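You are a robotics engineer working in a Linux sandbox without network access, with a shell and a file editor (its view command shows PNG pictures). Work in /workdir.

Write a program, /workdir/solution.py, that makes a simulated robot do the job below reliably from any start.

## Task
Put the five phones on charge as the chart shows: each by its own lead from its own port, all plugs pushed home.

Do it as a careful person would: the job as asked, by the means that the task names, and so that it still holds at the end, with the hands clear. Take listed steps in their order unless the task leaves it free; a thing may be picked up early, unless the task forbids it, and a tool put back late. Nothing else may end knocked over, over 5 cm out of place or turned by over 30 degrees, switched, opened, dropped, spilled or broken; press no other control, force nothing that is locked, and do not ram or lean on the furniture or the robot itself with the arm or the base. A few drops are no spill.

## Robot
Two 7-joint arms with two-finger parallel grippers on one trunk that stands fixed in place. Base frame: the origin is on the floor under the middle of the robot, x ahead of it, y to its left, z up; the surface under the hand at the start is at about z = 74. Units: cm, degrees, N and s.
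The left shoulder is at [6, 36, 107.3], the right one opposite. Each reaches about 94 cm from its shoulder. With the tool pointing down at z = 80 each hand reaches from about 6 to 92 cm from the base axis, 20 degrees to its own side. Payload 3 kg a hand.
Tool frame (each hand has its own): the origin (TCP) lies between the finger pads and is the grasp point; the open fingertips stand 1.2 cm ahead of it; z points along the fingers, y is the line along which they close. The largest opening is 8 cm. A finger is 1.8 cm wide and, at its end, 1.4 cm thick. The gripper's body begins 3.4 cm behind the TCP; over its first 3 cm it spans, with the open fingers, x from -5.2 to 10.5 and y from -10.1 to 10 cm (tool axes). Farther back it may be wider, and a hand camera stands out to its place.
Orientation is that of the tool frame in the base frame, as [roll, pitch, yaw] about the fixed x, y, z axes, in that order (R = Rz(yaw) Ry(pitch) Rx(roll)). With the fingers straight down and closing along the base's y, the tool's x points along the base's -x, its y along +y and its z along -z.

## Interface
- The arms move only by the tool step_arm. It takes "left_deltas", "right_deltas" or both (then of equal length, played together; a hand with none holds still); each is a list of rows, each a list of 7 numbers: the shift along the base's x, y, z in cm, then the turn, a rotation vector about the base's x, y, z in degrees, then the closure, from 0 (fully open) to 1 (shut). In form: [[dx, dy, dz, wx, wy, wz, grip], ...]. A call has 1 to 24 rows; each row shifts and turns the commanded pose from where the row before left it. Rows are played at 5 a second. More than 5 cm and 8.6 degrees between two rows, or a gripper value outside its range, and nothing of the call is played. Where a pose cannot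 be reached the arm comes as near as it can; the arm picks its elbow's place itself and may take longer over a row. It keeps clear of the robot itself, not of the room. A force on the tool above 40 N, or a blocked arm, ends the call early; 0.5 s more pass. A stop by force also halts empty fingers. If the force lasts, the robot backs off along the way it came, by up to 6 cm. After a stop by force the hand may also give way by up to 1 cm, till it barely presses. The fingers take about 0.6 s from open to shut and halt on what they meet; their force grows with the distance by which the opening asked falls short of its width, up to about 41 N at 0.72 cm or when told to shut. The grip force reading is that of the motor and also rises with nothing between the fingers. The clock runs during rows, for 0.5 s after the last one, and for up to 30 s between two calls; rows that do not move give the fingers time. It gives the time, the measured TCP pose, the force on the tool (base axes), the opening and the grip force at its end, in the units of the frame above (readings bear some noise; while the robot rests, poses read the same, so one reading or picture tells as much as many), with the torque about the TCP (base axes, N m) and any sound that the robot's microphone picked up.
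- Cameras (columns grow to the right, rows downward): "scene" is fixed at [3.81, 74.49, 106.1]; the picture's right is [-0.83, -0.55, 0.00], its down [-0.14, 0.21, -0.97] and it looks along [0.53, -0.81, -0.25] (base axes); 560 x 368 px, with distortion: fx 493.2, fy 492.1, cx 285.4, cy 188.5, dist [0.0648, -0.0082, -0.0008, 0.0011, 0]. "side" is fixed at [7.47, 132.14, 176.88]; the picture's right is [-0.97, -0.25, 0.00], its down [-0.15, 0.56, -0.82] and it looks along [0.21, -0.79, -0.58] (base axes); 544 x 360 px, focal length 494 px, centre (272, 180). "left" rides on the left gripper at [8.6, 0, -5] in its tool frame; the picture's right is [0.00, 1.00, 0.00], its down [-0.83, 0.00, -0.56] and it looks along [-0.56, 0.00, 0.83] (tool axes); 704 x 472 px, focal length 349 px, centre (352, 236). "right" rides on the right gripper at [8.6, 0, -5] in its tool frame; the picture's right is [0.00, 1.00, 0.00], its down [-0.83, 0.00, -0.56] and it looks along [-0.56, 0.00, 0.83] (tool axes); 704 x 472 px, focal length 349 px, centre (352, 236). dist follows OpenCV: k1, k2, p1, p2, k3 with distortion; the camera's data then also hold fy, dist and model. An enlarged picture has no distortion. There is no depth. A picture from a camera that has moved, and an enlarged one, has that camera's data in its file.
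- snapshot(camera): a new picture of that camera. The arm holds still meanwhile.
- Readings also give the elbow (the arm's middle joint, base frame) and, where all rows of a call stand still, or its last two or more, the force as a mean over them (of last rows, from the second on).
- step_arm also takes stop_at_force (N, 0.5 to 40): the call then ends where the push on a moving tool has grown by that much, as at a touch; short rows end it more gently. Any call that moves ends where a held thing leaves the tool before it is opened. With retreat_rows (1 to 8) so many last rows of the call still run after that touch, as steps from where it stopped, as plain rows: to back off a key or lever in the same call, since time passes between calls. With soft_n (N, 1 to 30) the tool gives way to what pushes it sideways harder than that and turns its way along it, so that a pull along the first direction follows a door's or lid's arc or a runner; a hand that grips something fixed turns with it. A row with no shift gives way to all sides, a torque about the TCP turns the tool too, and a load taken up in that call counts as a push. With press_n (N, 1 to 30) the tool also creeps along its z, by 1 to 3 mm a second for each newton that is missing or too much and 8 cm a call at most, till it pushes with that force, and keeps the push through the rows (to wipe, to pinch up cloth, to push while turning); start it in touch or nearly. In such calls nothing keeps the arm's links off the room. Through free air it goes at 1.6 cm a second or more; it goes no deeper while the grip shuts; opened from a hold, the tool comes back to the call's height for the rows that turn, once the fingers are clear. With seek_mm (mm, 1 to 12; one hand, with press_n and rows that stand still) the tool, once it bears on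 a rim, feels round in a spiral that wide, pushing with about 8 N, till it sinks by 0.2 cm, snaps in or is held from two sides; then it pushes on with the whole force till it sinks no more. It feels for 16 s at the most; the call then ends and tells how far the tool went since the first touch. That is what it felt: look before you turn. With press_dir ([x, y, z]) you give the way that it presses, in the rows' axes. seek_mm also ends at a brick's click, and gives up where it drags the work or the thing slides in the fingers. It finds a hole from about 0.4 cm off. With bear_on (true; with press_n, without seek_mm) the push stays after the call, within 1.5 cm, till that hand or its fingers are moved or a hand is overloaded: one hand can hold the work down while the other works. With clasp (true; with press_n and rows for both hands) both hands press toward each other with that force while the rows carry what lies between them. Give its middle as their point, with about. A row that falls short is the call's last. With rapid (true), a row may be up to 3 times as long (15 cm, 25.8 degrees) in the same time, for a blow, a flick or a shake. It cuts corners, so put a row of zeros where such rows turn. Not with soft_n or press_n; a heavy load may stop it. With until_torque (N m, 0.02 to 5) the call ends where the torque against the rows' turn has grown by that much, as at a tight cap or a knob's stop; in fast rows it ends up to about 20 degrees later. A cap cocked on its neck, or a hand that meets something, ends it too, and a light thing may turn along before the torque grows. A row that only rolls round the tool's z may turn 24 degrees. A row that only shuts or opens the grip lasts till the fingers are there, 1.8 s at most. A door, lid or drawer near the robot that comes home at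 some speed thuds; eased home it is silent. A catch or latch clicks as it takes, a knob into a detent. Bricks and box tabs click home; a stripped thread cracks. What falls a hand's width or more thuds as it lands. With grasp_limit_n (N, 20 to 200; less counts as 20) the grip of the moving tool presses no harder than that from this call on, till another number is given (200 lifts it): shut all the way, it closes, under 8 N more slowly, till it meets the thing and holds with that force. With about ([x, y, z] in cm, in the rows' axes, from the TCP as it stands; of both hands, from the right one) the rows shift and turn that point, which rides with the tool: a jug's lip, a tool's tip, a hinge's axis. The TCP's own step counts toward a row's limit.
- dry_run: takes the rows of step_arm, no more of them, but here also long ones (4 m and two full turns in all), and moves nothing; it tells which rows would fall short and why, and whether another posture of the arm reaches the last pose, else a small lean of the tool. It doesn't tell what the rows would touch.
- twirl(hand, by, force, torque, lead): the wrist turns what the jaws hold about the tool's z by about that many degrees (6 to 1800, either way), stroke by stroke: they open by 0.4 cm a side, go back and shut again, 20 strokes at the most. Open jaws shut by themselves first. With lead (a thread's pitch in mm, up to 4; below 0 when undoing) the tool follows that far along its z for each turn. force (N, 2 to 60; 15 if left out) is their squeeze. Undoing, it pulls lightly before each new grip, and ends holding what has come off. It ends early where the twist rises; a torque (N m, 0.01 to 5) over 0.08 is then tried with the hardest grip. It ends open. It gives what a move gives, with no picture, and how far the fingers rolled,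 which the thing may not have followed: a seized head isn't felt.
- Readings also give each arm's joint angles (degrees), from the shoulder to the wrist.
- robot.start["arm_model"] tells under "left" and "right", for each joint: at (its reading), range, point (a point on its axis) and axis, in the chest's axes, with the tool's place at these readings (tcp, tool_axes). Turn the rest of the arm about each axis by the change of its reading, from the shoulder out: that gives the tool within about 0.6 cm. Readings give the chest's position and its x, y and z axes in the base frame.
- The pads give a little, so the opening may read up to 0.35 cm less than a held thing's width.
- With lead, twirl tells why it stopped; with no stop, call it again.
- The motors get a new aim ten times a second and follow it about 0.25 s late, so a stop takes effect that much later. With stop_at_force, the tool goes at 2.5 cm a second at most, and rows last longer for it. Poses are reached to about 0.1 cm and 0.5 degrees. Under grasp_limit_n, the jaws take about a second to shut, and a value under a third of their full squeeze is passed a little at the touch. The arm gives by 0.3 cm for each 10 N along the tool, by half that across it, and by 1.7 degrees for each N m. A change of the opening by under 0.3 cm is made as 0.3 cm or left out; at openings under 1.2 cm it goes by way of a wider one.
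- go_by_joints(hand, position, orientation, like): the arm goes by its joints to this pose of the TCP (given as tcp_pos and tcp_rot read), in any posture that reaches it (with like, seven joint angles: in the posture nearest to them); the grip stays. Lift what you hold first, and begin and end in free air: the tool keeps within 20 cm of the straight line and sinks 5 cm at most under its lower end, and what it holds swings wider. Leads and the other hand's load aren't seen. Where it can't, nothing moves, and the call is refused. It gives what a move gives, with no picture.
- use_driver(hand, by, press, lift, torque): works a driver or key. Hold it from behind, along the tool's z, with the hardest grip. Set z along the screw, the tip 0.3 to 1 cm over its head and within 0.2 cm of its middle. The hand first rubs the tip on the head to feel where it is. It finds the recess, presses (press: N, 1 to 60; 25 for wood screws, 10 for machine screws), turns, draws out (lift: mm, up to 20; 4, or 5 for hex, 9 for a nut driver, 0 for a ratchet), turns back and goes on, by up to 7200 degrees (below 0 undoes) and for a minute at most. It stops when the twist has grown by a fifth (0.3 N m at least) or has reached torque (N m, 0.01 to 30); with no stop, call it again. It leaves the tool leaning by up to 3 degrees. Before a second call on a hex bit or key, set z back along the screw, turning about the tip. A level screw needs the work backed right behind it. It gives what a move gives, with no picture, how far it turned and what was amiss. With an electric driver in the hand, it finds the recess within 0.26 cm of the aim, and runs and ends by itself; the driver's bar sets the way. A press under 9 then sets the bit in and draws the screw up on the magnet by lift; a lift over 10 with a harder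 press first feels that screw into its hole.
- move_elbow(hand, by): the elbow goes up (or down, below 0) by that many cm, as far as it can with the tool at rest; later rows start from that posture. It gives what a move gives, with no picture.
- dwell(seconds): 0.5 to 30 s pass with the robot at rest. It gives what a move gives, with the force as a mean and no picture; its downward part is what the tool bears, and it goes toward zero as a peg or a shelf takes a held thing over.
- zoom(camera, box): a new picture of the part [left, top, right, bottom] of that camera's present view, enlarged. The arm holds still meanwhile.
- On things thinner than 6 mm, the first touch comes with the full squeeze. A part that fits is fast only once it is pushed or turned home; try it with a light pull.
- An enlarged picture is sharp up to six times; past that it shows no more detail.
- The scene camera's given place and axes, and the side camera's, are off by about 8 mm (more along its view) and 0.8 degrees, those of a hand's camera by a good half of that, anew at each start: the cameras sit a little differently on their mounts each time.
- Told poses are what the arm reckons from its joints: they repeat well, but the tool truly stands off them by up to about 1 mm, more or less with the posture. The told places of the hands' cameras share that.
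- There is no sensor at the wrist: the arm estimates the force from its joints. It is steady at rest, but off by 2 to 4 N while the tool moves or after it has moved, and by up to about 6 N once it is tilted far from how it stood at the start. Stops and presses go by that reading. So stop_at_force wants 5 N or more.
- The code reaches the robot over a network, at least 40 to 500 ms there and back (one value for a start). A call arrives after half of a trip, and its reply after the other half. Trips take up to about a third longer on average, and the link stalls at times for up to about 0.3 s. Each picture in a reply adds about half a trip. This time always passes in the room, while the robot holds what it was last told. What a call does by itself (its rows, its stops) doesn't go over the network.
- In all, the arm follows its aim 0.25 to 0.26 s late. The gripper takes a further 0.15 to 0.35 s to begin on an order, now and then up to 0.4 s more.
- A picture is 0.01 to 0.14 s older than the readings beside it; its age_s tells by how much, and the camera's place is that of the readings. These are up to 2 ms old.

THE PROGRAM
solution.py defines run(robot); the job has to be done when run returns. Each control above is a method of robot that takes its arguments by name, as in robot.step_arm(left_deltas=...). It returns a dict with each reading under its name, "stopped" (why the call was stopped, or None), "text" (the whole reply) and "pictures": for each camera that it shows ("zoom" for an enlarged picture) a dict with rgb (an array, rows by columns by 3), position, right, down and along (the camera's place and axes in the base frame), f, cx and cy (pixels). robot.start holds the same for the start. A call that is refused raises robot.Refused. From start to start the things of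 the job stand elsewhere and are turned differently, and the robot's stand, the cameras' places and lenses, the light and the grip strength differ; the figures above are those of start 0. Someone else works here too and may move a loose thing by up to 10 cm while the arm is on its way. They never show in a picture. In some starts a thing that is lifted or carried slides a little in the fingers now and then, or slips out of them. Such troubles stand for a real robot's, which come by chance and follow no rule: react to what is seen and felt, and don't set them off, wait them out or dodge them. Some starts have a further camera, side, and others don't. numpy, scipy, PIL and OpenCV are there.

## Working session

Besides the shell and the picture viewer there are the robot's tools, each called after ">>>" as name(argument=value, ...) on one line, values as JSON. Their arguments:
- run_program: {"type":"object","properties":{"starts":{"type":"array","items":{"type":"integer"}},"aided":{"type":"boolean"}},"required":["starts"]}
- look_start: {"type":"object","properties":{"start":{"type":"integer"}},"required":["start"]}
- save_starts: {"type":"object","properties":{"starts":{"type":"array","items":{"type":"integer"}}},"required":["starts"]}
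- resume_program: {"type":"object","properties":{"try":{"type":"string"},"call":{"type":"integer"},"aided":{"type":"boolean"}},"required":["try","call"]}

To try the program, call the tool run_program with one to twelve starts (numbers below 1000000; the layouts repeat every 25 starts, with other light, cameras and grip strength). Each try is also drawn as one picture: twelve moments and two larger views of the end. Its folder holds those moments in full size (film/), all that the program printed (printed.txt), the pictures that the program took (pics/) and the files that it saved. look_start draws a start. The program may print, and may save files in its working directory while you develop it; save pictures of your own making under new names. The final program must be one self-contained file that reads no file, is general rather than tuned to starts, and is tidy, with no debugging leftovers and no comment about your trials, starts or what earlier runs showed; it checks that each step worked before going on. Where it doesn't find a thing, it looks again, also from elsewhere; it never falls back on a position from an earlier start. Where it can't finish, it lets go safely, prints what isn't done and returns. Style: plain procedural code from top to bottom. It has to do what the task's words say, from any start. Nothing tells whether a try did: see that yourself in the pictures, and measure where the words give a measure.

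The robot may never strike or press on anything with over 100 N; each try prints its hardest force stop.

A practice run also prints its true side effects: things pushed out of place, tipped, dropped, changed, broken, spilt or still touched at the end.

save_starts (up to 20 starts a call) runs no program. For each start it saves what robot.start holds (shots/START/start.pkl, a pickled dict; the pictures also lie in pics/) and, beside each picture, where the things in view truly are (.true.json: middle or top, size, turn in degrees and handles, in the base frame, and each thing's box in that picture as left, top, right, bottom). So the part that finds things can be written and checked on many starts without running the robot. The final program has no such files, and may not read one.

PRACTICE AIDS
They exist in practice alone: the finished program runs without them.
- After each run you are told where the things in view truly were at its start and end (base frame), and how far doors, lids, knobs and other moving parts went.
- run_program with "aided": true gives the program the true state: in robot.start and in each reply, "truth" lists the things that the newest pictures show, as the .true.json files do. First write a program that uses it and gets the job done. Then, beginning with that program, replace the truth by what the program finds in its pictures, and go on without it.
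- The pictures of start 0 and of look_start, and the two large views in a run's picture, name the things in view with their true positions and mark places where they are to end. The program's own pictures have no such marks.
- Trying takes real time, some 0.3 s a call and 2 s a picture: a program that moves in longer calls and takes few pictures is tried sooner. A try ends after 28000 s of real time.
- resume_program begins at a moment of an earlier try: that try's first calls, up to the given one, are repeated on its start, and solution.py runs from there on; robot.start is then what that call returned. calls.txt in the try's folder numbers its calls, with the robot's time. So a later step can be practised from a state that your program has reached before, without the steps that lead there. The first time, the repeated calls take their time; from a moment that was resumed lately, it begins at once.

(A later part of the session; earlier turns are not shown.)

>>> run_program(starts=[1515,3120,3018,2810,2913,3200,3301,3402,3505,3608,3709,3811], aided=true)

```text
start 1515: the program crashed; ended at 971 s after 588 calls; force stops 1, the hardest at 40 N; side effects: none; picture: runs/026_start1515/film.png
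truly, at the start (base frame, cm): blue charging lead middle [50.5, -19.7, 74.2]; blue flat plug middle [51.9, -46.0, 74.4], turned -177.0 degrees; blue oval plug middle [49.1, 6.4, 74.4], turned 3.0 degrees; pink charging lead middle [40.8, -3.3, 74.2]; pink flat plug middle [39.4, 23.0, 74.4], turned 3.0 degrees; pink oval plug middle [43.6, -29.2, 74.4], turned -167.0 degrees; white charging lead middle [41.9, -16.3, 74.3]; white flat plug middle [40.7, -42.5, 74.4], turned -175.0 degrees; white oval plug middle [43.9, 9.8, 74.4], turned -4.0 degrees; orange charging lead middle [47.5, -5.1, 74.2]; orange flat plug middle [46.4, 21.1, 74.4], turned 3.0 degrees; orange oval plug middle [48.8, -31.3, 74.4], turned -177.0 degrees; green charging lead middle [32.4, -25.4, 74.2]; green flat plug middle [29.0, 0.6, 74.4], turned 8.0 degrees; green oval plug middle [36.0, -51.4, 74.4], turned -172.0 degrees; teal cased phone middle [58.8, 9.9, 77.2], turned -90.0 degrees
truly, at the end (base frame, cm): blue charging lead middle [33.4, -3.4, 75.0]; blue flat plug middle [50.2, -0.3, 77.2], turned -87.0 degrees; blue oval plug middle [33.3, 10.1, 74.4], turned -75.0 degrees; pink charging lead middle [34.2, -5.2, 74.5]; pink flat plug middle [50.3, -3.9, 77.2], turned -90.0 degrees; pink oval plug middle [34.5, -23.7, 74.4], turned -146.0 degrees; white charging lead middle [38.9, 2.3, 75.4]; white flat plug middle [50.3, -7.5, 77.2], turned -90.0 degrees; white oval plug middle [50.1, 18.2, 77.2], turned -90.0 degrees; orange charging lead middle [33.5, -12.0, 74.8]; orange flat plug middle [50.3, -11.1, 77.2], turned -90.0 degrees; orange oval plug middle [39.0, -25.4, 74.5], turned -116.0 degrees; green charging lead middle [40.1, -16.0, 75.6]; green flat plug middle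 [50.3, -14.7, 77.2], turned -90.0 degrees; green oval plug middle [39.5, -29.7, 74.6], turned 28.0 degrees; purple cased phone middle [58.8, -33.3, 77.2], turned -90.0 degrees
Traceback (most recent call last):
  File "solution.py", line 1469, in run
    try: _go(robot)
         ~~~^^^^^^^
  File "solution.py", line 1474, in _go
    if RESUME is None: _run(robot)
                       ~~~~^^^^^^^
  File "solution.py", line 1379, in run
    work(job)
    ~~~~^^^^^
  File "solution.py", line 1365, in work
    next_step(job, view)
    ~~~~~~~~~^^^^^^^^^^^
  File "solution.py", line 1421, in g
    r=f(*a,**k)
  File "solution.py", line 1339, in next_step
    take_turn(job, view, end, plugs[end], hands[0], seat)
    ~~~~~~~~~^^^^^^^^^^^^^^^^^^^^^^^^^^^^^^^^^^^^^^^^^^^^
  File "solution.py", line 1421, in g
    r=f(*a,**k)
  File "solution.py", line 1250, in take_turn
    measured = pick_up(job, hand, end, hold)
  File "solution.py", line 1184, in pick_up
    roll_flat(job, hand, end, hold)
    ~~~~~~~~~^^^^^^^^^^^^^^^^^^^^^^
  File "solution.py", line 1421, in g
    r=f(*a,**k)
  File "solution.py", line 1125, in roll_flat
    side *= np.sign(fit_held_plug(pic, pic, end[1], (-60, -40, 40, 60))[5]) * (1 if job.tries[end] % 3 else -1)
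                    ~~~~~~~~~~~~~^^^^^^^^^^^^^^^^^^^^^^^^^^^^^^^^^^^^^^
  File "solution.py", line 1422, in g
    if after: after(r,*a,**k)
              ~~~~~^^^^^^^^^^
TypeError: <lambda>() takes 4 positional arguments but 5 were given

start 3120: the program crashed; ended at 320 s after 195 calls; force stops 0; side effects: none; picture: runs/026_start3120/film.png
truly, at the start (base frame, cm): blue charging lead middle [50.8, 1.7, 74.3]; blue flat plug middle [46.8, -24.2, 74.5], turned 171.0 degrees; blue oval plug middle [54.6, 27.6, 74.4], turned -9.0 degrees; pink charging lead middle [59.4, -8.2, 74.2]; pink flat plug middle [57.4, 18.0, 74.4], turned 4.0 degrees; pink oval plug middle [61.5, -34.3, 74.4], turned -176.0 degrees; white charging lead middle [51.4, 2.1, 74.3]; white flat plug middle [54.3, -23.7, 74.4], turned 179.0 degrees; white oval plug middle [47.3, 27.4, 74.4], turned -3.0 degrees; orange charging lead middle [47.4, -15.6, 74.2]; orange flat plug middle [44.6, 10.6, 74.4], turned 6.0 degrees; orange oval plug middle [50.2, -41.6, 74.4], turned -174.0 degrees; green charging lead middle [37.3, -13.4, 74.2]; green flat plug middle [35.4, 12.9, 74.4], turned 4.0 degrees; green oval plug middle [39.3, -39.5, 74.4], turned -176.0 degrees; teal cased phone middle [68.8, 19.9, 77.2], turned -90.0 degrees
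truly, at the end (base frame, cm): blue charging lead middle [49.1, 9.9, 75.4]; blue flat plug middle [60.3, 9.7, 77.2], turned -90.0 degrees; blue oval plug middle [60.2, 19.9, 77.2], turned -90.0 degrees; pink charging lead middle [52.3, -9.6, 74.6]; pink flat plug middle [60.3, 6.1, 77.2], turned -90.0 degrees; pink oval plug middle [56.6, -33.4, 74.4], turned 179.0 degrees; white charging lead middle [47.6, 7.7, 75.2]; white flat plug middle [60.3, 2.5, 77.2], turned -90.0 degrees; white oval plug middle [48.6, 29.6, 74.6], turned -14.0 degrees; orange charging lead middle [47.1, -13.0, 74.7]; orange flat plug middle [60.2, -1.1, 77.2], turned -91.0 degrees; orange oval plug middle [49.3, -36.7, 74.4], turned -166.0 degrees; green charging lead middle [44.2, -11.8, 74.8]; green flat plug middle [60.3, -4.7, 77.2], turned -90.0 degrees; green oval plug middle [39.4, -34.8, 74.4], turned 178.0 degrees; red cased phone middle [68.8, 28.3, 77.2], turned -90.0 degrees
Traceback (most recent call last):
  File "solution.py", line 1469, in run
    try: _go(robot)
         ~~~^^^^^^^
  File "solution.py", line 1474, in _go
    if RESUME is None: _run(robot)
                       ~~~~^^^^^^^
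  File "solution.py", line 1379, in run
    work(job)
    ~~~~^^^^^
  File "solution.py", line 1365, in work
    next_step(job, view)
    ~~~~~~~~~^^^^^^^^^^^
  File "solution.py", line 1421, in g
    r=f(*a,**k)
  File "solution.py", line 1339, in next_step
    take_turn(job, view, end, plugs[end], hands[0], seat)
    ~~~~~~~~~^^^^^^^^^^^^^^^^^^^^^^^^^^^^^^^^^^^^^^^^^^^^
  File "solution.py", line 1421, in g
    r=f(*a,**k)
  File "solution.py", line 1250, in take_turn
    measured = pick_up(job, hand, end, hold)
  File "solution.py", line 1184, in pick_up
    roll_flat(job, hand, end, hold)
    ~~~~~~~~~^^^^^^^^^^^^^^^^^^^^^^
  File "solution.py", line 1421, in g
    r=f(*a,**k)
  File "solution.py", line 1125, in roll_flat
    side *= np.sign(fit_held_plug(pic, pic, end[1], (-60, -40, 40, 60))[5]) * (1 if job.tries[end] % 3 else -1)
                    ~~~~~~~~~~~~~^^^^^^^^^^^^^^^^^^^^^^^^^^^^^^^^^^^^^^
  File "solution.py", line 1422, in g
    if after: after(r,*a,**k)
              ~~~~~^^^^^^^^^^
TypeError: <lambda>() takes 4 positional arguments but 5 were given

start 3018: the program ran to its end; ended at 503 s after 299 calls; force stops 0; side effects: none; picture: runs/026_start3018/film.png
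truly, at the start (base frame, cm): blue charging lead middle [62.8, 6.1, 74.3]; blue flat plug middle [68.5, -19.5, 74.4], turned -169.0 degrees; blue oval plug middle [57.9, 31.8, 74.4], turned 7.0 degrees; pink charging lead middle [63.1, -2.2, 74.4]; pink flat plug middle [67.0, 23.7, 74.7], turned -9.0 degrees; pink oval plug middle [59.7, -28.1, 74.4], turned 172.0 degrees; white charging lead middle [60.3, 9.6, 74.3]; white flat plug middle [57.2, -16.2, 74.4], turned 172.0 degrees; white oval plug middle [63.0, 35.5, 74.4], turned 3.0 degrees; orange charging lead middle [66.1, 7.0, 74.2]; orange flat plug middle [67.6, 33.0, 74.4], turned -3.0 degrees; orange oval plug middle [64.9, -18.9, 74.4], turned -176.0 degrees; green charging lead middle [51.0, -12.4, 74.2]; green flat plug middle [47.2, 13.6, 74.4], turned 9.0 degrees; green oval plug middle [55.0, -38.3, 74.4], turned -171.0 degrees; red cased phone middle [78.8, 28.3, 77.2], turned -90.0 degrees
truly, at the end (base frame, cm): blue charging lead middle [63.2, 15.9, 75.1]; blue flat plug middle [70.3, 9.7, 77.2], turned -90.0 degrees; blue oval plug middle [70.2, 19.9, 77.2], turned -90.0 degrees; pink charging lead middle [57.9, -3.5, 75.1]; pink flat plug middle [70.3, 6.1, 77.2], turned -90.0 degrees; pink oval plug middle [70.2, -14.9, 77.2], turned -90.0 degrees; white charging lead middle [59.1, 12.1, 75.1]; white flat plug middle [70.3, 2.5, 77.2], turned -90.0 degrees; white oval plug middle [70.2, 28.4, 77.2], turned -90.0 degrees; orange charging lead middle [59.4, -14.6, 75.1]; orange flat plug middle [70.3, -1.1, 77.2], turned -90.0 degrees; orange oval plug middle [70.2, -31.7, 77.2], turned -90.0 degrees; green charging lead middle [62.3, -6.4, 76.2]; green flat plug middle [70.3, -4.7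, 77.2], turned -90.0 degrees; green oval plug middle [70.2, -23.3, 77.2], turned -90.0 degrees; teal cased phone middle [78.8, 19.9, 77.2], turned -90.0 degrees
seated 10 turns 12 t 502.5 real 1622

start 2810: the program ran to its end; ended at 496 s after 291 calls; force stops 0; side effects: none; picture: runs/026_start2810/film.png
truly, at the start (base frame, cm): blue charging lead middle [50.6, 4.7, 74.2]; blue flat plug middle [54.9, -21.1, 74.4], turned -175.0 degrees; blue oval plug middle [46.4, 30.5, 74.4], turned 9.0 degrees; pink charging lead middle [59.8, 3.5, 74.2]; pink flat plug middle [57.6, 29.7, 74.4], turned 5.0 degrees; pink oval plug middle [62.2, -22.6, 74.4], turned -175.0 degrees; white charging lead middle [52.6, 12.9, 74.2]; white flat plug middle [56.5, -12.9, 74.4], turned -177.0 degrees; white oval plug middle [49.1, 38.9, 74.4], turned 9.0 degrees; orange charging lead middle [52.9, -6.1, 74.4]; orange flat plug middle [56.0, 19.8, 74.4], turned -9.0 degrees; orange oval plug middle [50.1, -31.9, 74.4], turned 175.0 degrees; green charging lead middle [36.5, -10.2, 74.2]; green flat plug middle [37.2, 16.1, 74.4], turned -1.0 degrees; green oval plug middle [36.0, -36.4, 74.4], turned 179.0 degrees; purple cased phone middle [68.8, -23.3, 77.2], turned -90.0 degrees
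truly, at the end (base frame, cm): blue charging lead middle [48.7, 9.9, 75.6]; blue flat plug middle [60.3, 9.7, 77.2], turned -90.0 degrees; blue oval plug middle [60.2, 19.9, 77.2], turned -90.0 degrees; pink charging lead middle [48.4, -1.4, 75.1]; pink flat plug middle [60.3, 6.1, 77.2], turned -91.0 degrees; pink oval plug middle [60.2, -15.0, 77.2], turned -90.0 degrees; white charging lead middle [48.7, 13.1, 75.2]; white flat plug middle [60.3, 2.5, 77.2], turned -90.0 degrees; white oval plug middle [60.2, 28.3, 77.2], turned -90.0 degrees; orange charging lead middle [50.8, -12.2, 75.9]; orange flat plug middle [60.3, -1.1, 77.2], turned -90.0 degrees; orange oval plug middle [60.2, -31.7, 77.2], turned -90.0 degrees; green charging lead middle [49.4, -10.8, 75.3]; green flat plug middle [60.3, -4.7, 77.2], turned -90.0 degrees; green oval plug middle [60.2, -23.3, 77.2], turned -90.0 degrees; purple cased phone middle [68.8, -23.3, 77.2], turned -90.0 degrees
seated 10 turns 12 t 495.6 real 1733

start 2913: the program ran to its end; ended at 456 s after 276 calls; force stops 0; side effects: none; picture: runs/026_start2913/film.png
truly, at the start (base frame, cm): blue charging lead middle [55.7, 6.4, 74.3]; blue flat plug middle [60.3, -19.2, 74.6], turned -165.0 degrees; blue oval plug middle [52.0, 32.0, 74.4], turned 10.0 degrees; pink charging lead middle [59.9, -0.3, 74.2]; pink flat plug middle [57.1, 25.8, 74.4], turned 1.0 degrees; pink oval plug middle [62.2, -26.3, 74.4], turned -174.0 degrees; white charging lead middle [57.0, -7.2, 74.3]; white flat plug middle [54.5, -33.1, 74.4], turned 174.0 degrees; white oval plug middle [60.1, 18.8, 74.4], turned 0.0 degrees; orange charging lead middle [45.3, 3.9, 74.2]; orange flat plug middle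 [42.0, 30.0, 74.4], turned 7.0 degrees; orange oval plug middle [48.6, -22.1, 74.4], turned -173.0 degrees; green charging lead middle [43.2, -13.4, 74.2]; green flat plug middle [39.6, 12.5, 74.4], turned 19.0 degrees; green oval plug middle [44.4, -39.6, 74.4], turned -178.0 degrees; grey cased phone middle [73.8, -31.7, 77.2], turned -90.0 degrees
truly, at the end (base frame, cm): blue charging lead middle [53.8, 10.0, 75.5]; blue flat plug middle [65.3, 9.8, 77.2], turned -90.0 degrees; blue oval plug middle [65.2, 19.9, 77.2], turned -90.0 degrees; pink charging lead middle [54.0, -3.4, 75.2]; pink flat plug middle [65.3, 6.1, 77.2], turned -90.0 degrees; pink oval plug middle [65.2, -14.8, 77.2], turned -90.0 degrees; white charging lead middle [55.5, 11.0, 75.2]; white flat plug middle [65.3, 2.5, 77.2], turned -90.0 degrees; white oval plug middle [65.2, 28.3, 77.2], turned -90.0 degrees; orange charging lead middle [55.6, -12.4, 76.0]; orange flat plug middle [65.3, -1.1, 77.2], turned -90.0 degrees; orange oval plug middle [65.2, -31.7, 77.2], turned -90.0 degrees; green charging lead middle [54.1, -11.1, 75.4]; green flat plug middle [65.2, -4.6, 77.2], turned -91.0 degrees; green oval plug middle [65.2, -23.2, 77.2], turned -90.0 degrees; purple cased phone middle [73.8, -23.3, 77.2], turned -90.0 degrees
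seated 10 turns 10 t 455.1 real 1552

start 3200: the program crashed; ended at 178 s after 101 calls; force stops 0; side effects: ch lead white is still touched; picture: runs/026_start3200/film.png
truly, at the start (base frame, cm): blue charging lead middle [52.0, 7.5, 74.2]; blue flat plug middle [50.7, -18.7, 74.4], turned 177.0 degrees; blue oval plug middle [53.3, 33.7, 74.4], turned -3.0 degrees; pink charging lead middle [55.3, -6.3, 74.2]; pink flat plug middle [54.8, 19.9, 74.4], turned 1.0 degrees; pink oval plug middle [55.8, -32.5, 74.4], turned -179.0 degrees; white charging lead middle [33.7, -3.3, 74.2]; white flat plug middle [36.2, -29.5, 74.4], turned -175.0 degrees; white oval plug middle [31.3, 22.8, 74.4], turned 5.0 degrees; orange charging lead middle [40.9, -19.9, 74.2]; orange flat plug middle [39.2, 6.3, 74.4], turned 4.0 degrees; orange oval plug middle [42.9, -46.0, 74.4], turned -176.0 degrees; green charging lead middle [31.9, -17.9, 74.2]; green flat plug middle [29.9, 8.3, 74.4], turned 10.0 degrees; red cased phone middle [63.8, 23.3, 77.2], turned -90.0 degrees; teal cased phone middle [63.8, 14.9, 77.2], turned -90.0 degrees
truly, at the end (base frame, cm): blue charging lead middle [45.1, 7.2, 74.2]; blue flat plug middle [41.7, -18.6, 74.5], turned 177.0 degrees; blue oval plug middle [52.7, 32.1, 74.4], turned -16.0 degrees; pink charging lead middle [44.2, -5.9, 74.2]; pink flat plug middle [50.1, 18.6, 74.4], turned -36.0 degrees; pink oval plug middle [49.8, -29.9, 74.4], turned -139.0 degrees; white charging lead middle [33.7, -3.3, 74.2]; white oval plug middle [31.3, 22.8, 74.4], turned 5.0 degrees; orange charging lead middle [40.6, -19.9, 74.2]; orange flat plug middle [39.2, 6.3, 74.4], turned 4.0 degrees; orange oval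 plug middle [42.9, -46.0, 74.4], turned -176.0 degrees; green charging lead middle [31.9, -17.9, 74.2]; green flat plug middle [29.7, 8.2, 74.4], turned 10.0 degrees; green oval plug middle [32.2, -44.1, 74.4], turned 180.0 degrees; teal cased phone middle [63.8, 14.9, 77.2], turned -90.0 degrees; red cased phone middle [63.8, 23.3, 77.2], turned -90.0 degrees
Traceback (most recent call last):
  File "solution.py", line 1469, in run
    try: _go(robot)
         ~~~^^^^^^^
  File "solution.py", line 1474, in _go
    if RESUME is None: _run(robot)
                       ~~~~^^^^^^^
  File "solution.py", line 1379, in run
    work(job)
    ~~~~^^^^^
  File "solution.py", line 1365, in work
    next_step(job, view)
    ~~~~~~~~~^^^^^^^^^^^
  File "solution.py", line 1421, in g
    r=f(*a,**k)
  File "solution.py", line 1339, in next_step
    take_turn(job, view, end, plugs[end], hands[0], seat)
    ~~~~~~~~~^^^^^^^^^^^^^^^^^^^^^^^^^^^^^^^^^^^^^^^^^^^^
  File "solution.py", line 1421, in g
    r=f(*a,**k)
  File "solution.py", line 1250, in take_turn
    measured = pick_up(job, hand, end, hold)
  File "solution.py", line 1184, in pick_up
    roll_flat(job, hand, end, hold)
    ~~~~~~~~~^^^^^^^^^^^^^^^^^^^^^^
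  File "solution.py", line 1421, in g
    r=f(*a,**k)
  File "solution.py", line 1125, in roll_flat
    side *= np.sign(fit_held_plug(pic, pic, end[1], (-60, -40, 40, 60))[5]) * (1 if job.tries[end] % 3 else -1)
                    ~~~~~~~~~~~~~^^^^^^^^^^^^^^^^^^^^^^^^^^^^^^^^^^^^^^
  File "solution.py", line 1422, in g
    if after: after(r,*a,**k)
              ~~~~~^^^^^^^^^^
TypeError: <lambda>() takes 4 positional arguments but 5 were given

start 3301: the program ran to its end; ended at 530 s after 345 calls; force stops 1, the hardest at 40 N; side effects: none; picture: runs/026_start3301/film.png
truly, at the start (base frame, cm): blue charging lead middle [55.5, 9.1, 74.2]; blue flat plug middle [57.2, -17.1, 74.4], turned -177.0 degrees; blue oval plug middle [54.7, 35.3, 74.4], turned 3.0 degrees; pink charging lead middle [48.8, -3.6, 74.2]; pink flat plug middle [47.5, 22.6, 74.4], turned 3.0 degrees; pink oval plug middle [50.1, -29.8, 74.4], turned -177.0 degrees; white charging lead middle [33.7, 18.3, 74.2]; white flat plug middle [35.9, -7.9, 74.4], turned -174.0 degrees; white oval plug middle [31.9, 44.5, 74.4], turned 4.0 degrees; orange charging lead middle [42.3, 1.1, 74.2]; orange flat plug middle [41.6, 27.4, 74.4], turned 2.0 degrees; orange oval plug middle [43.1, -25.1, 74.4], turned -178.0 degrees; green charging lead middle [33.9, -4.3, 74.2]; green flat plug middle [33.0, 22.0, 74.4], turned 1.0 degrees; green oval plug middle [35.0, -30.5, 74.4], turned -178.0 degrees; red cased phone middle [63.8, 33.3, 77.2], turned -90.0 degrees
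truly, at the end (base frame, cm): blue charging lead middle [43.8, 15.1, 75.3]; blue flat plug middle [55.3, 14.7, 77.2], turned -90.0 degrees; blue oval plug middle [55.2, 24.9, 77.2], turned -90.0 degrees; pink charging lead middle [44.7, -3.4, 75.4]; pink flat plug middle [55.3, 11.1, 77.2], turned -90.0 degrees; pink oval plug middle [55.2, -9.9, 77.2], turned -90.0 degrees; white charging lead middle [43.7, 17.6, 75.4]; white flat plug middle [55.1, 7.5, 77.2], turned -89.0 degrees; white oval plug middle [55.2, 33.3, 77.2], turned -90.0 degrees; orange charging lead middle [45.5, -7.3, 75.8]; orange flat plug middle [55.3, 3.9, 77.2], turned -90.0 degrees; orange oval plug middle [55.2, -26.6, 77.2], turned -90.0 degrees; green charging lead middle [44.6, -5.6, 75.4]; green flat plug middle [55.3, 0.3, 77.2], turned -90.0 degrees; green oval plug middle [55.2, -18.3, 77.2], turned -90.0 degrees; purple cased phone middle [63.8, -18.3, 77.2], turned -90.0 degrees
seated 10 turns 15 t 530.0 real 1741

start 3402: the program ran to its end; ended at 460 s after 295 calls; force stops 1, the hardest at 40 N; side effects: none; picture: runs/026_start3402/film.png
truly, at the start (base frame, cm): blue charging lead middle [42.9, 13.2, 74.2]; blue flat plug middle [48.7, -12.5, 74.4], turned -167.0 degrees; blue oval plug middle [37.2, 38.7, 74.4], turned 13.0 degrees; pink charging lead middle [45.9, -3.7, 74.2]; pink flat plug middle [44.5, 22.6, 74.4], turned 3.0 degrees; pink oval plug middle [47.3, -29.8, 74.4], turned -177.0 degrees; white charging lead middle [36.3, 2.2, 74.3]; white flat plug middle [36.8, -24.0, 74.4], turned -179.0 degrees; white oval plug middle [36.2, 28.3, 74.4], turned 0.0 degrees; orange charging lead middle [37.1, -6.2, 74.2]; orange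 flat plug middle [34.6, 19.9, 74.4], turned 4.0 degrees; orange oval plug middle [39.9, -32.2, 74.4], turned -174.0 degrees; green charging lead middle [29.8, 0.3, 74.2]; green flat plug middle [29.2, 26.6, 74.4], turned 2.0 degrees; green oval plug middle [30.6, -25.9, 74.4], turned -179.0 degrees; purple cased phone middle [58.8, -23.3, 77.2], turned -90.0 degrees
truly, at the end (base frame, cm): blue charging lead middle [40.3, 9.5, 75.4]; blue flat plug middle [50.3, 9.7, 77.2], turned -90.0 degrees; blue oval plug middle [50.2, 19.9, 77.2], turned -90.0 degrees; pink charging lead middle [37.7, -5.7, 75.1]; pink flat plug middle [50.3, 6.1, 77.2], turned -90.0 degrees; pink oval plug middle [50.2, -14.9, 77.2], turned -90.0 degrees; white charging lead middle [38.4, 13.6, 75.3]; white flat plug middle [50.3, 2.5, 77.2], turned -90.0 degrees; white oval plug middle [50.2, 28.3, 77.2], turned -90.0 degrees; orange charging lead middle [41.6, -11.6, 76.0]; orange flat plug middle [50.3, -1.1, 77.2], turned -90.0 degrees; orange oval plug middle [50.2, -31.6, 77.2], turned -90.0 degrees; green charging lead middle [40.6, -8.7, 75.7]; green flat plug middle [50.3, -4.7, 77.2], turned -90.0 degrees; green oval plug middle [50.2, -23.3, 77.2], turned -90.0 degrees; purple cased phone middle [58.8, -23.3, 77.2], turned -90.0 degrees
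seated 10 turns 12 t 459.4 real 1557

start 3505: the program ran to its end; ended at 414 s after 283 calls; force stops 0; side effects: none; picture: runs/026_start3505/film.png
truly, at the start (base frame, cm): blue charging lead middle [49.9, 10.3, 74.3]; blue flat plug middle [55.0, -15.3, 74.5], turned -165.0 degrees; blue oval plug middle [47.8, 36.3, 74.4], turned 8.0 degrees; pink charging lead middle [52.2, 0.8, 74.3]; pink flat plug middle [51.3, 27.0, 74.4], turned 0.0 degrees; pink oval plug middle [53.2, -25.3, 74.4], turned -178.0 degrees; white charging lead middle [41.5, 7.1, 74.2]; white flat plug middle [39.2, -19.0, 74.4], turned 175.0 degrees; white oval plug middle [44.1, 33.1, 74.4], turned -5.0 degrees; orange charging lead middle [49.0, -5.0, 74.3]; orange flat plug middle [55.3, 20.3, 74.4], turned -4.0 degrees; orange oval plug middle [44.2, -30.6, 74.4], turned 178.0 degrees; green charging lead middle [45.0, -5.1, 74.2]; green flat plug middle [44.0, 21.1, 74.4], turned -1.0 degrees; green oval plug middle [48.0, -31.0, 74.4], turned -174.0 degrees; purple cased phone middle [68.8, -18.3, 77.2], turned -90.0 degrees
truly, at the end (base frame, cm): blue charging lead middle [48.2, 15.5, 75.5]; blue flat plug middle [60.3, 14.7, 77.2], turned -88.0 degrees; blue oval plug middle [60.2, 24.9, 77.2], turned -90.0 degrees; pink charging lead middle [47.5, 0.6, 75.2]; pink flat plug middle [60.3, 11.1, 77.2], turned -90.0 degrees; pink oval plug middle [60.2, -9.9, 77.2], turned -90.0 degrees; white charging lead middle [47.9, 19.9, 75.3]; white flat plug middle [60.2, 7.5, 77.2], turned -90.0 degrees; white oval plug middle [60.2, 33.3, 77.2], turned -90.0 degrees; orange charging lead middle [49.8, -11.8, 75.1]; orange flat plug middle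 [60.3, 3.9, 77.2], turned -90.0 degrees; orange oval plug middle [60.2, -26.7, 77.2], turned -90.0 degrees; green charging lead middle [49.1, -4.5, 75.5]; green flat plug middle [60.3, 0.3, 77.2], turned -90.0 degrees; green oval plug middle [60.2, -18.3, 77.2], turned -90.0 degrees; teal cased phone middle [68.8, 24.9, 77.2], turned -90.0 degrees
seated 10 turns 11 t 413.7 real 1485

start 3608: the program ran to its end; ended at 545 s after 321 calls; force stops 0; side effects: none; picture: runs/026_start3608/film.png
truly, at the start (base frame, cm): blue charging lead middle [51.6, 16.7, 74.3]; blue flat plug middle [50.1, -9.5, 74.4], turned 176.0 degrees; blue oval plug middle [53.9, 42.7, 74.4], turned -4.0 degrees; pink charging lead middle [56.1, 6.4, 74.2]; pink flat plug middle [51.1, 32.2, 74.5], turned 12.0 degrees; pink oval plug middle [60.6, -19.4, 74.4], turned -170.0 degrees; white charging lead middle [39.3, 15.6, 74.2]; white flat plug middle [39.8, -10.7, 74.4], turned -179.0 degrees; white oval plug middle [38.9, 41.8, 74.4], turned 1.0 degrees; orange charging lead middle [51.0, 16.1, 74.2]; orange flat plug middle [45.1, 41.4, 74.4], turned 10.0 degrees; orange oval plug middle [56.3, -9.3, 74.4], turned -175.0 degrees; green charging lead middle [35.1, 1.7, 74.2]; green flat plug middle [35.4, 28.0, 74.4], turned 0.0 degrees; green oval plug middle [35.0, -24.5, 74.4], turned 180.0 degrees; yellow cased phone middle [68.8, -4.9, 77.2], turned -90.0 degrees
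truly, at the end (base frame, cm): blue charging lead middle [53.3, 20.4, 75.3]; blue flat plug middle [60.3, 19.7, 77.2], turned -90.0 degrees; blue oval plug middle [60.2, 29.9, 77.2], turned -90.0 degrees; pink charging lead middle [48.5, 2.0, 75.3]; pink flat plug middle [60.3, 16.1, 77.2], turned -90.0 degrees; pink oval plug middle [60.2, -4.9, 77.2], turned -90.0 degrees; white charging lead middle [48.3, 24.0, 75.3]; white flat plug middle [60.3, 12.5, 77.2], turned -90.0 degrees; white oval plug middle [60.2, 38.3, 77.2], turned -90.0 degrees; orange charging lead middle [51.9, -1.5, 75.4]; orange flat plug middle [60.3, 8.9, 77.2], turned -90.0 degrees; orange oval plug middle [60.2, -21.6, 77.2], turned -91.0 degrees; green charging lead middle [49.6, 1.0, 75.6]; green flat plug middle [60.3, 5.3, 77.2], turned -90.0 degrees; green oval plug middle [60.2, -13.3, 77.2], turned -90.0 degrees; purple cased phone middle [68.8, -13.3, 77.2], turned -90.0 degrees
seated 10 turns 13 t 544.0 real 1742

start 3709: the program ran to its end; ended at 541 s after 299 calls; force stops 0; side effects: none; picture: runs/026_start3709/film.png
truly, at the start (base frame, cm): blue charging lead middle [55.3, 13.5, 74.3]; blue flat plug middle [52.0, -12.5, 74.4], turned 173.0 degrees; blue oval plug middle [58.4, 39.3, 74.4], turned -6.0 degrees; pink charging lead middle [55.8, 5.3, 74.2]; pink flat plug middle [55.9, 31.6, 74.4], turned 0.0 degrees; pink oval plug middle [55.5, -20.8, 74.4], turned 179.0 degrees; white charging lead middle [46.6, -1.1, 74.3]; white flat plug middle [47.6, -27.2, 74.4], turned -175.0 degrees; white oval plug middle [44.4, 24.8, 74.4], turned 3.0 degrees; orange charging lead middle [49.7, 6.8, 74.3]; orange flat plug middle [49.7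, 32.7, 74.4], turned -6.0 degrees; orange oval plug middle [49.6, -19.2, 74.4], turned 178.0 degrees; green charging lead middle [49.1, 15.5, 74.2]; green flat plug middle [54.6, 41.2, 74.4], turned -12.0 degrees; green oval plug middle [43.9, -10.0, 74.4], turned 174.0 degrees; purple cased phone middle [73.8, -13.3, 77.2], turned -90.0 degrees
truly, at the end (base frame, cm): blue charging lead middle [58.7, 18.4, 75.5]; blue flat plug middle [65.3, 19.7, 77.2], turned -90.0 degrees; blue oval plug middle [65.2, 29.9, 77.2], turned 90.0 degrees; pink charging lead middle [52.7, 4.0, 75.1]; pink flat plug middle [65.3, 16.1, 77.2], turned -90.0 degrees; pink oval plug middle [65.2, -4.9, 77.2], turned -90.0 degrees; white charging lead middle [55.4, 21.8, 75.6]; white flat plug middle [65.3, 12.5, 77.2], turned -90.0 degrees; white oval plug middle [65.2, 38.3, 77.2], turned -90.0 degrees; orange charging lead middle [54.8, -3.2, 75.6]; orange flat plug middle [65.3, 8.9, 77.2], turned -90.0 degrees; orange oval plug middle [65.2, -21.7, 77.2], turned -90.0 degrees; green charging lead middle [54.1, -1.1, 75.3]; green flat plug middle [65.3, 5.3, 77.2], turned -90.0 degrees; green oval plug middle [65.2, -13.2, 77.2], turned -90.0 degrees; teal cased phone middle [73.8, 29.9, 77.2], turned -90.0 degrees
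seated 10 turns 11 t 539.9 real 1732

start 3811: the program ran to its end; ended at 519 s after 294 calls; force stops 0; side effects: none; picture: runs/026_start3811/film.png
truly, at the start (base frame, cm): blue charging lead middle [61.1, 12.6, 74.3]; blue flat plug middle [58.7, -12.5, 74.5], turned 154.0 degrees; blue oval plug middle [58.5, 38.4, 74.4], turned 1.0 degrees; pink charging lead middle [61.2, -4.6, 74.2]; pink flat plug middle [56.5, 21.0, 74.4], turned 8.0 degrees; pink oval plug middle [65.1, -30.2, 74.4], turned -173.0 degrees; white charging lead middle [50.7, 16.0, 74.3]; white flat plug middle [47.2, -10.1, 74.4], turned 173.0 degrees; white oval plug middle [53.8, 41.9, 74.4], turned -7.0 degrees; orange charging lead middle [50.1, 10.2, 74.2]; orange flat plug middle [49.7, 36.0, 74.4], turned -6.0 degrees; orange oval plug middle [50.6, -15.7, 74.4], turned -180.0 degrees; green charging lead middle [40.9, -6.0, 74.2]; green flat plug middle [41.6, 20.3, 74.4], turned -1.0 degrees; green oval plug middle [40.4, -32.2, 74.4], turned 179.0 degrees; red cased phone middle [73.8, 33.3, 77.2], turned -90.0 degrees
truly, at the end (base frame, cm): blue charging lead middle [60.4, 15.2, 75.4]; blue flat plug middle [65.3, 14.7, 77.2], turned -90.0 degrees; blue oval plug middle [65.2, 24.9, 77.2], turned -90.0 degrees; pink charging lead middle [60.0, -1.9, 75.1]; pink flat plug middle [65.3, 11.1, 77.2], turned -90.0 degrees; pink oval plug middle [65.2, -9.9, 77.2], turned -90.0 degrees; white charging lead middle [53.5, 18.7, 75.2]; white flat plug middle [65.3, 7.5, 77.2], turned -90.0 degrees; white oval plug middle [65.2, 33.3, 77.2], turned -90.0 degrees; orange charging lead middle [56.2, -7.1, 75.8]; orange flat plug middle [65.3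, 3.9, 77.2], turned -90.0 degrees; orange oval plug middle [65.2, -26.7, 77.2], turned -90.0 degrees; green charging lead middle [54.4, -5.2, 75.2]; green flat plug middle [65.2, 0.5, 77.2], turned -97.0 degrees; green oval plug middle [65.2, -18.3, 77.2], turned -90.0 degrees; purple cased phone middle [73.8, -18.3, 77.2], turned -90.0 degrees
seated 10 turns 11 t 518.1 real 1560
```

```bash
cd /workdir; python3 - <<'E'
from ed import sub
sub('dev.py',"hook('fit_held_plug',after=lambda r,a,b,kind:","hook('fit_held_plug',after=lambda r,a,b,kind,*x:")
E
python3 sumry.py 'runs/026_*' | cut -c1-1100; python3 ov0.py last 'runs/026_*'
```

```text
026_start1515 seated 6 t 969 grip 28.6  DbF@28:hk_ DbO@41:hk_ DbF@54:hk_s DbO@67:p_ gFr@85: DgF@98:pinch! gFr@116:h-# oFl@141:h+ pFl@164:h+ bFr@188:h+ wFr@211:h+ DbO@234:p_ DbO@252:p_ DbO@270:p_ DbO@288:p_t DbO@305:p_ DwO@322:p_ DbO@340:p_ DwO@358:p_ DbO@376:p_ DwO@393:p_ DbO@411:p~ DbO@425:p~ DbO@439:p~ DwO@453:p_ DwO@471:p_ DwO@489:p_ wOl@507:h-# DpO@532:p_ gOl@550:RL gOr@569:Qn
026_start2810 seated 10 t 496 grip 43.1  DpO@28:hk_ DpO@41:hk~ gFl@54:h+ oFl@78:h+ pFl@101:h+ bFr@124:h+ wFr@148:h+ bOl@172:h+ wOl@196:h+ pOr@220:h+ gOr@243:h+ oOr@267:h+
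026_start2913 seated 10 t 455 grip 30.4  gFr@28:h+ oFl@52:h+ pFl@76:h+ bFr@99:h+ wFr@122:h+ bOl@146:h+ wOl@170:hh+ pOr@197:h-=+ gOr@228:h+ oOr@252:h+
026_start3018 seated 10 t 502 grip 28.2  DbF@28:p_ gFl@45:h+ oFl@69:h-# pFl@93:h+ bFl@116:h+ wFr@140:h+ bOl@164:h+ wOl@188:h+ pOr@211:h+ oOr@235:L gOr@252:h+ oOr@276:h+
026_start3120 seated 6 t 319 grip 31.0  DpO@28:hk_ gFl@41:h+ oFl@65:h+ pFl@89:h-# bFr@113:h-# wFr@138:h+ bOl@161:h+ wOl@184:n
026_start3200 seated 0 t 175 grip 30.2  DpF@36:hk_t DbF@49:hk_ DpO@63:hk_ DpO@76:hk_ gFr@89:n
026_start3301 seated 10 t 530 grip 31.0  DbF@28:hk_ DbF@41:hk_ DbF@54:hk_ gFl@68:h+ oFl@95:h+ pFl@122:h-# bFr@146:h+ wFr@169:h+ bOl@193:h+ DwO@216:p_! DwO@232:p_ wOl@250:h+ pOr@274:h+ gOr@297:h+ oOr@321:h+
026_start3402 seated 10 t 459 grip 31.3  DbF@28:hook! DbF@41:hk_t gFr@54:h+ oFl@78:h-# pFl@103:h+ bFr@126:h+ wFr@152:h+ bOl@176:h+ wOl@200:h+ pOr@224:h+ gOl@247:h+ oOr@271:h+
026_start3505 seated 10 t 414 grip 36.9  DoF@28:hk_t gFl@42:h+ oFl@66:h+ pFl@89:h+ bFr@113:h+ wFr@136:hh+ wOl@164:h+ bOl@188:h+ pOr@212:h+ gOr@235:h+ oOr@259:h+
026_start3608 seated 10 t 544 grip 26.9  DpO@28:hk_ gFl@41:h-# oFl@66:h+ pFl@90:h+ DbF@113:p_ bFl@129:h+ wFl@153:h+ bOl@177:h+ wOl@201:h+ pOr@225:h+ oOl@248:L oOr@265:Qh-# gOr@297:h+
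026_start3709 seated 10 t 540 grip 27.9  gFl@28:h+ oFl@52:h+ pFl@76:h-# bFl@104:h+ wFr@128:h-# bOl@156:hAL wOl@180:h+ bOl@204:h+ pOr@227:h+ gOr@251:h+ oOr@275:h+
026_start3811 seated 10 t 518 grip 39.8  DpO@38:hk_ gFl@51:h+ oFl@75:h+ pFl@99:h+ bFl@123:h+ wFr@146:hh+ bOl@174:h+ wOl@198:h+ pOr@222:h+ gOr@246:h+ oOr@270:h+
```

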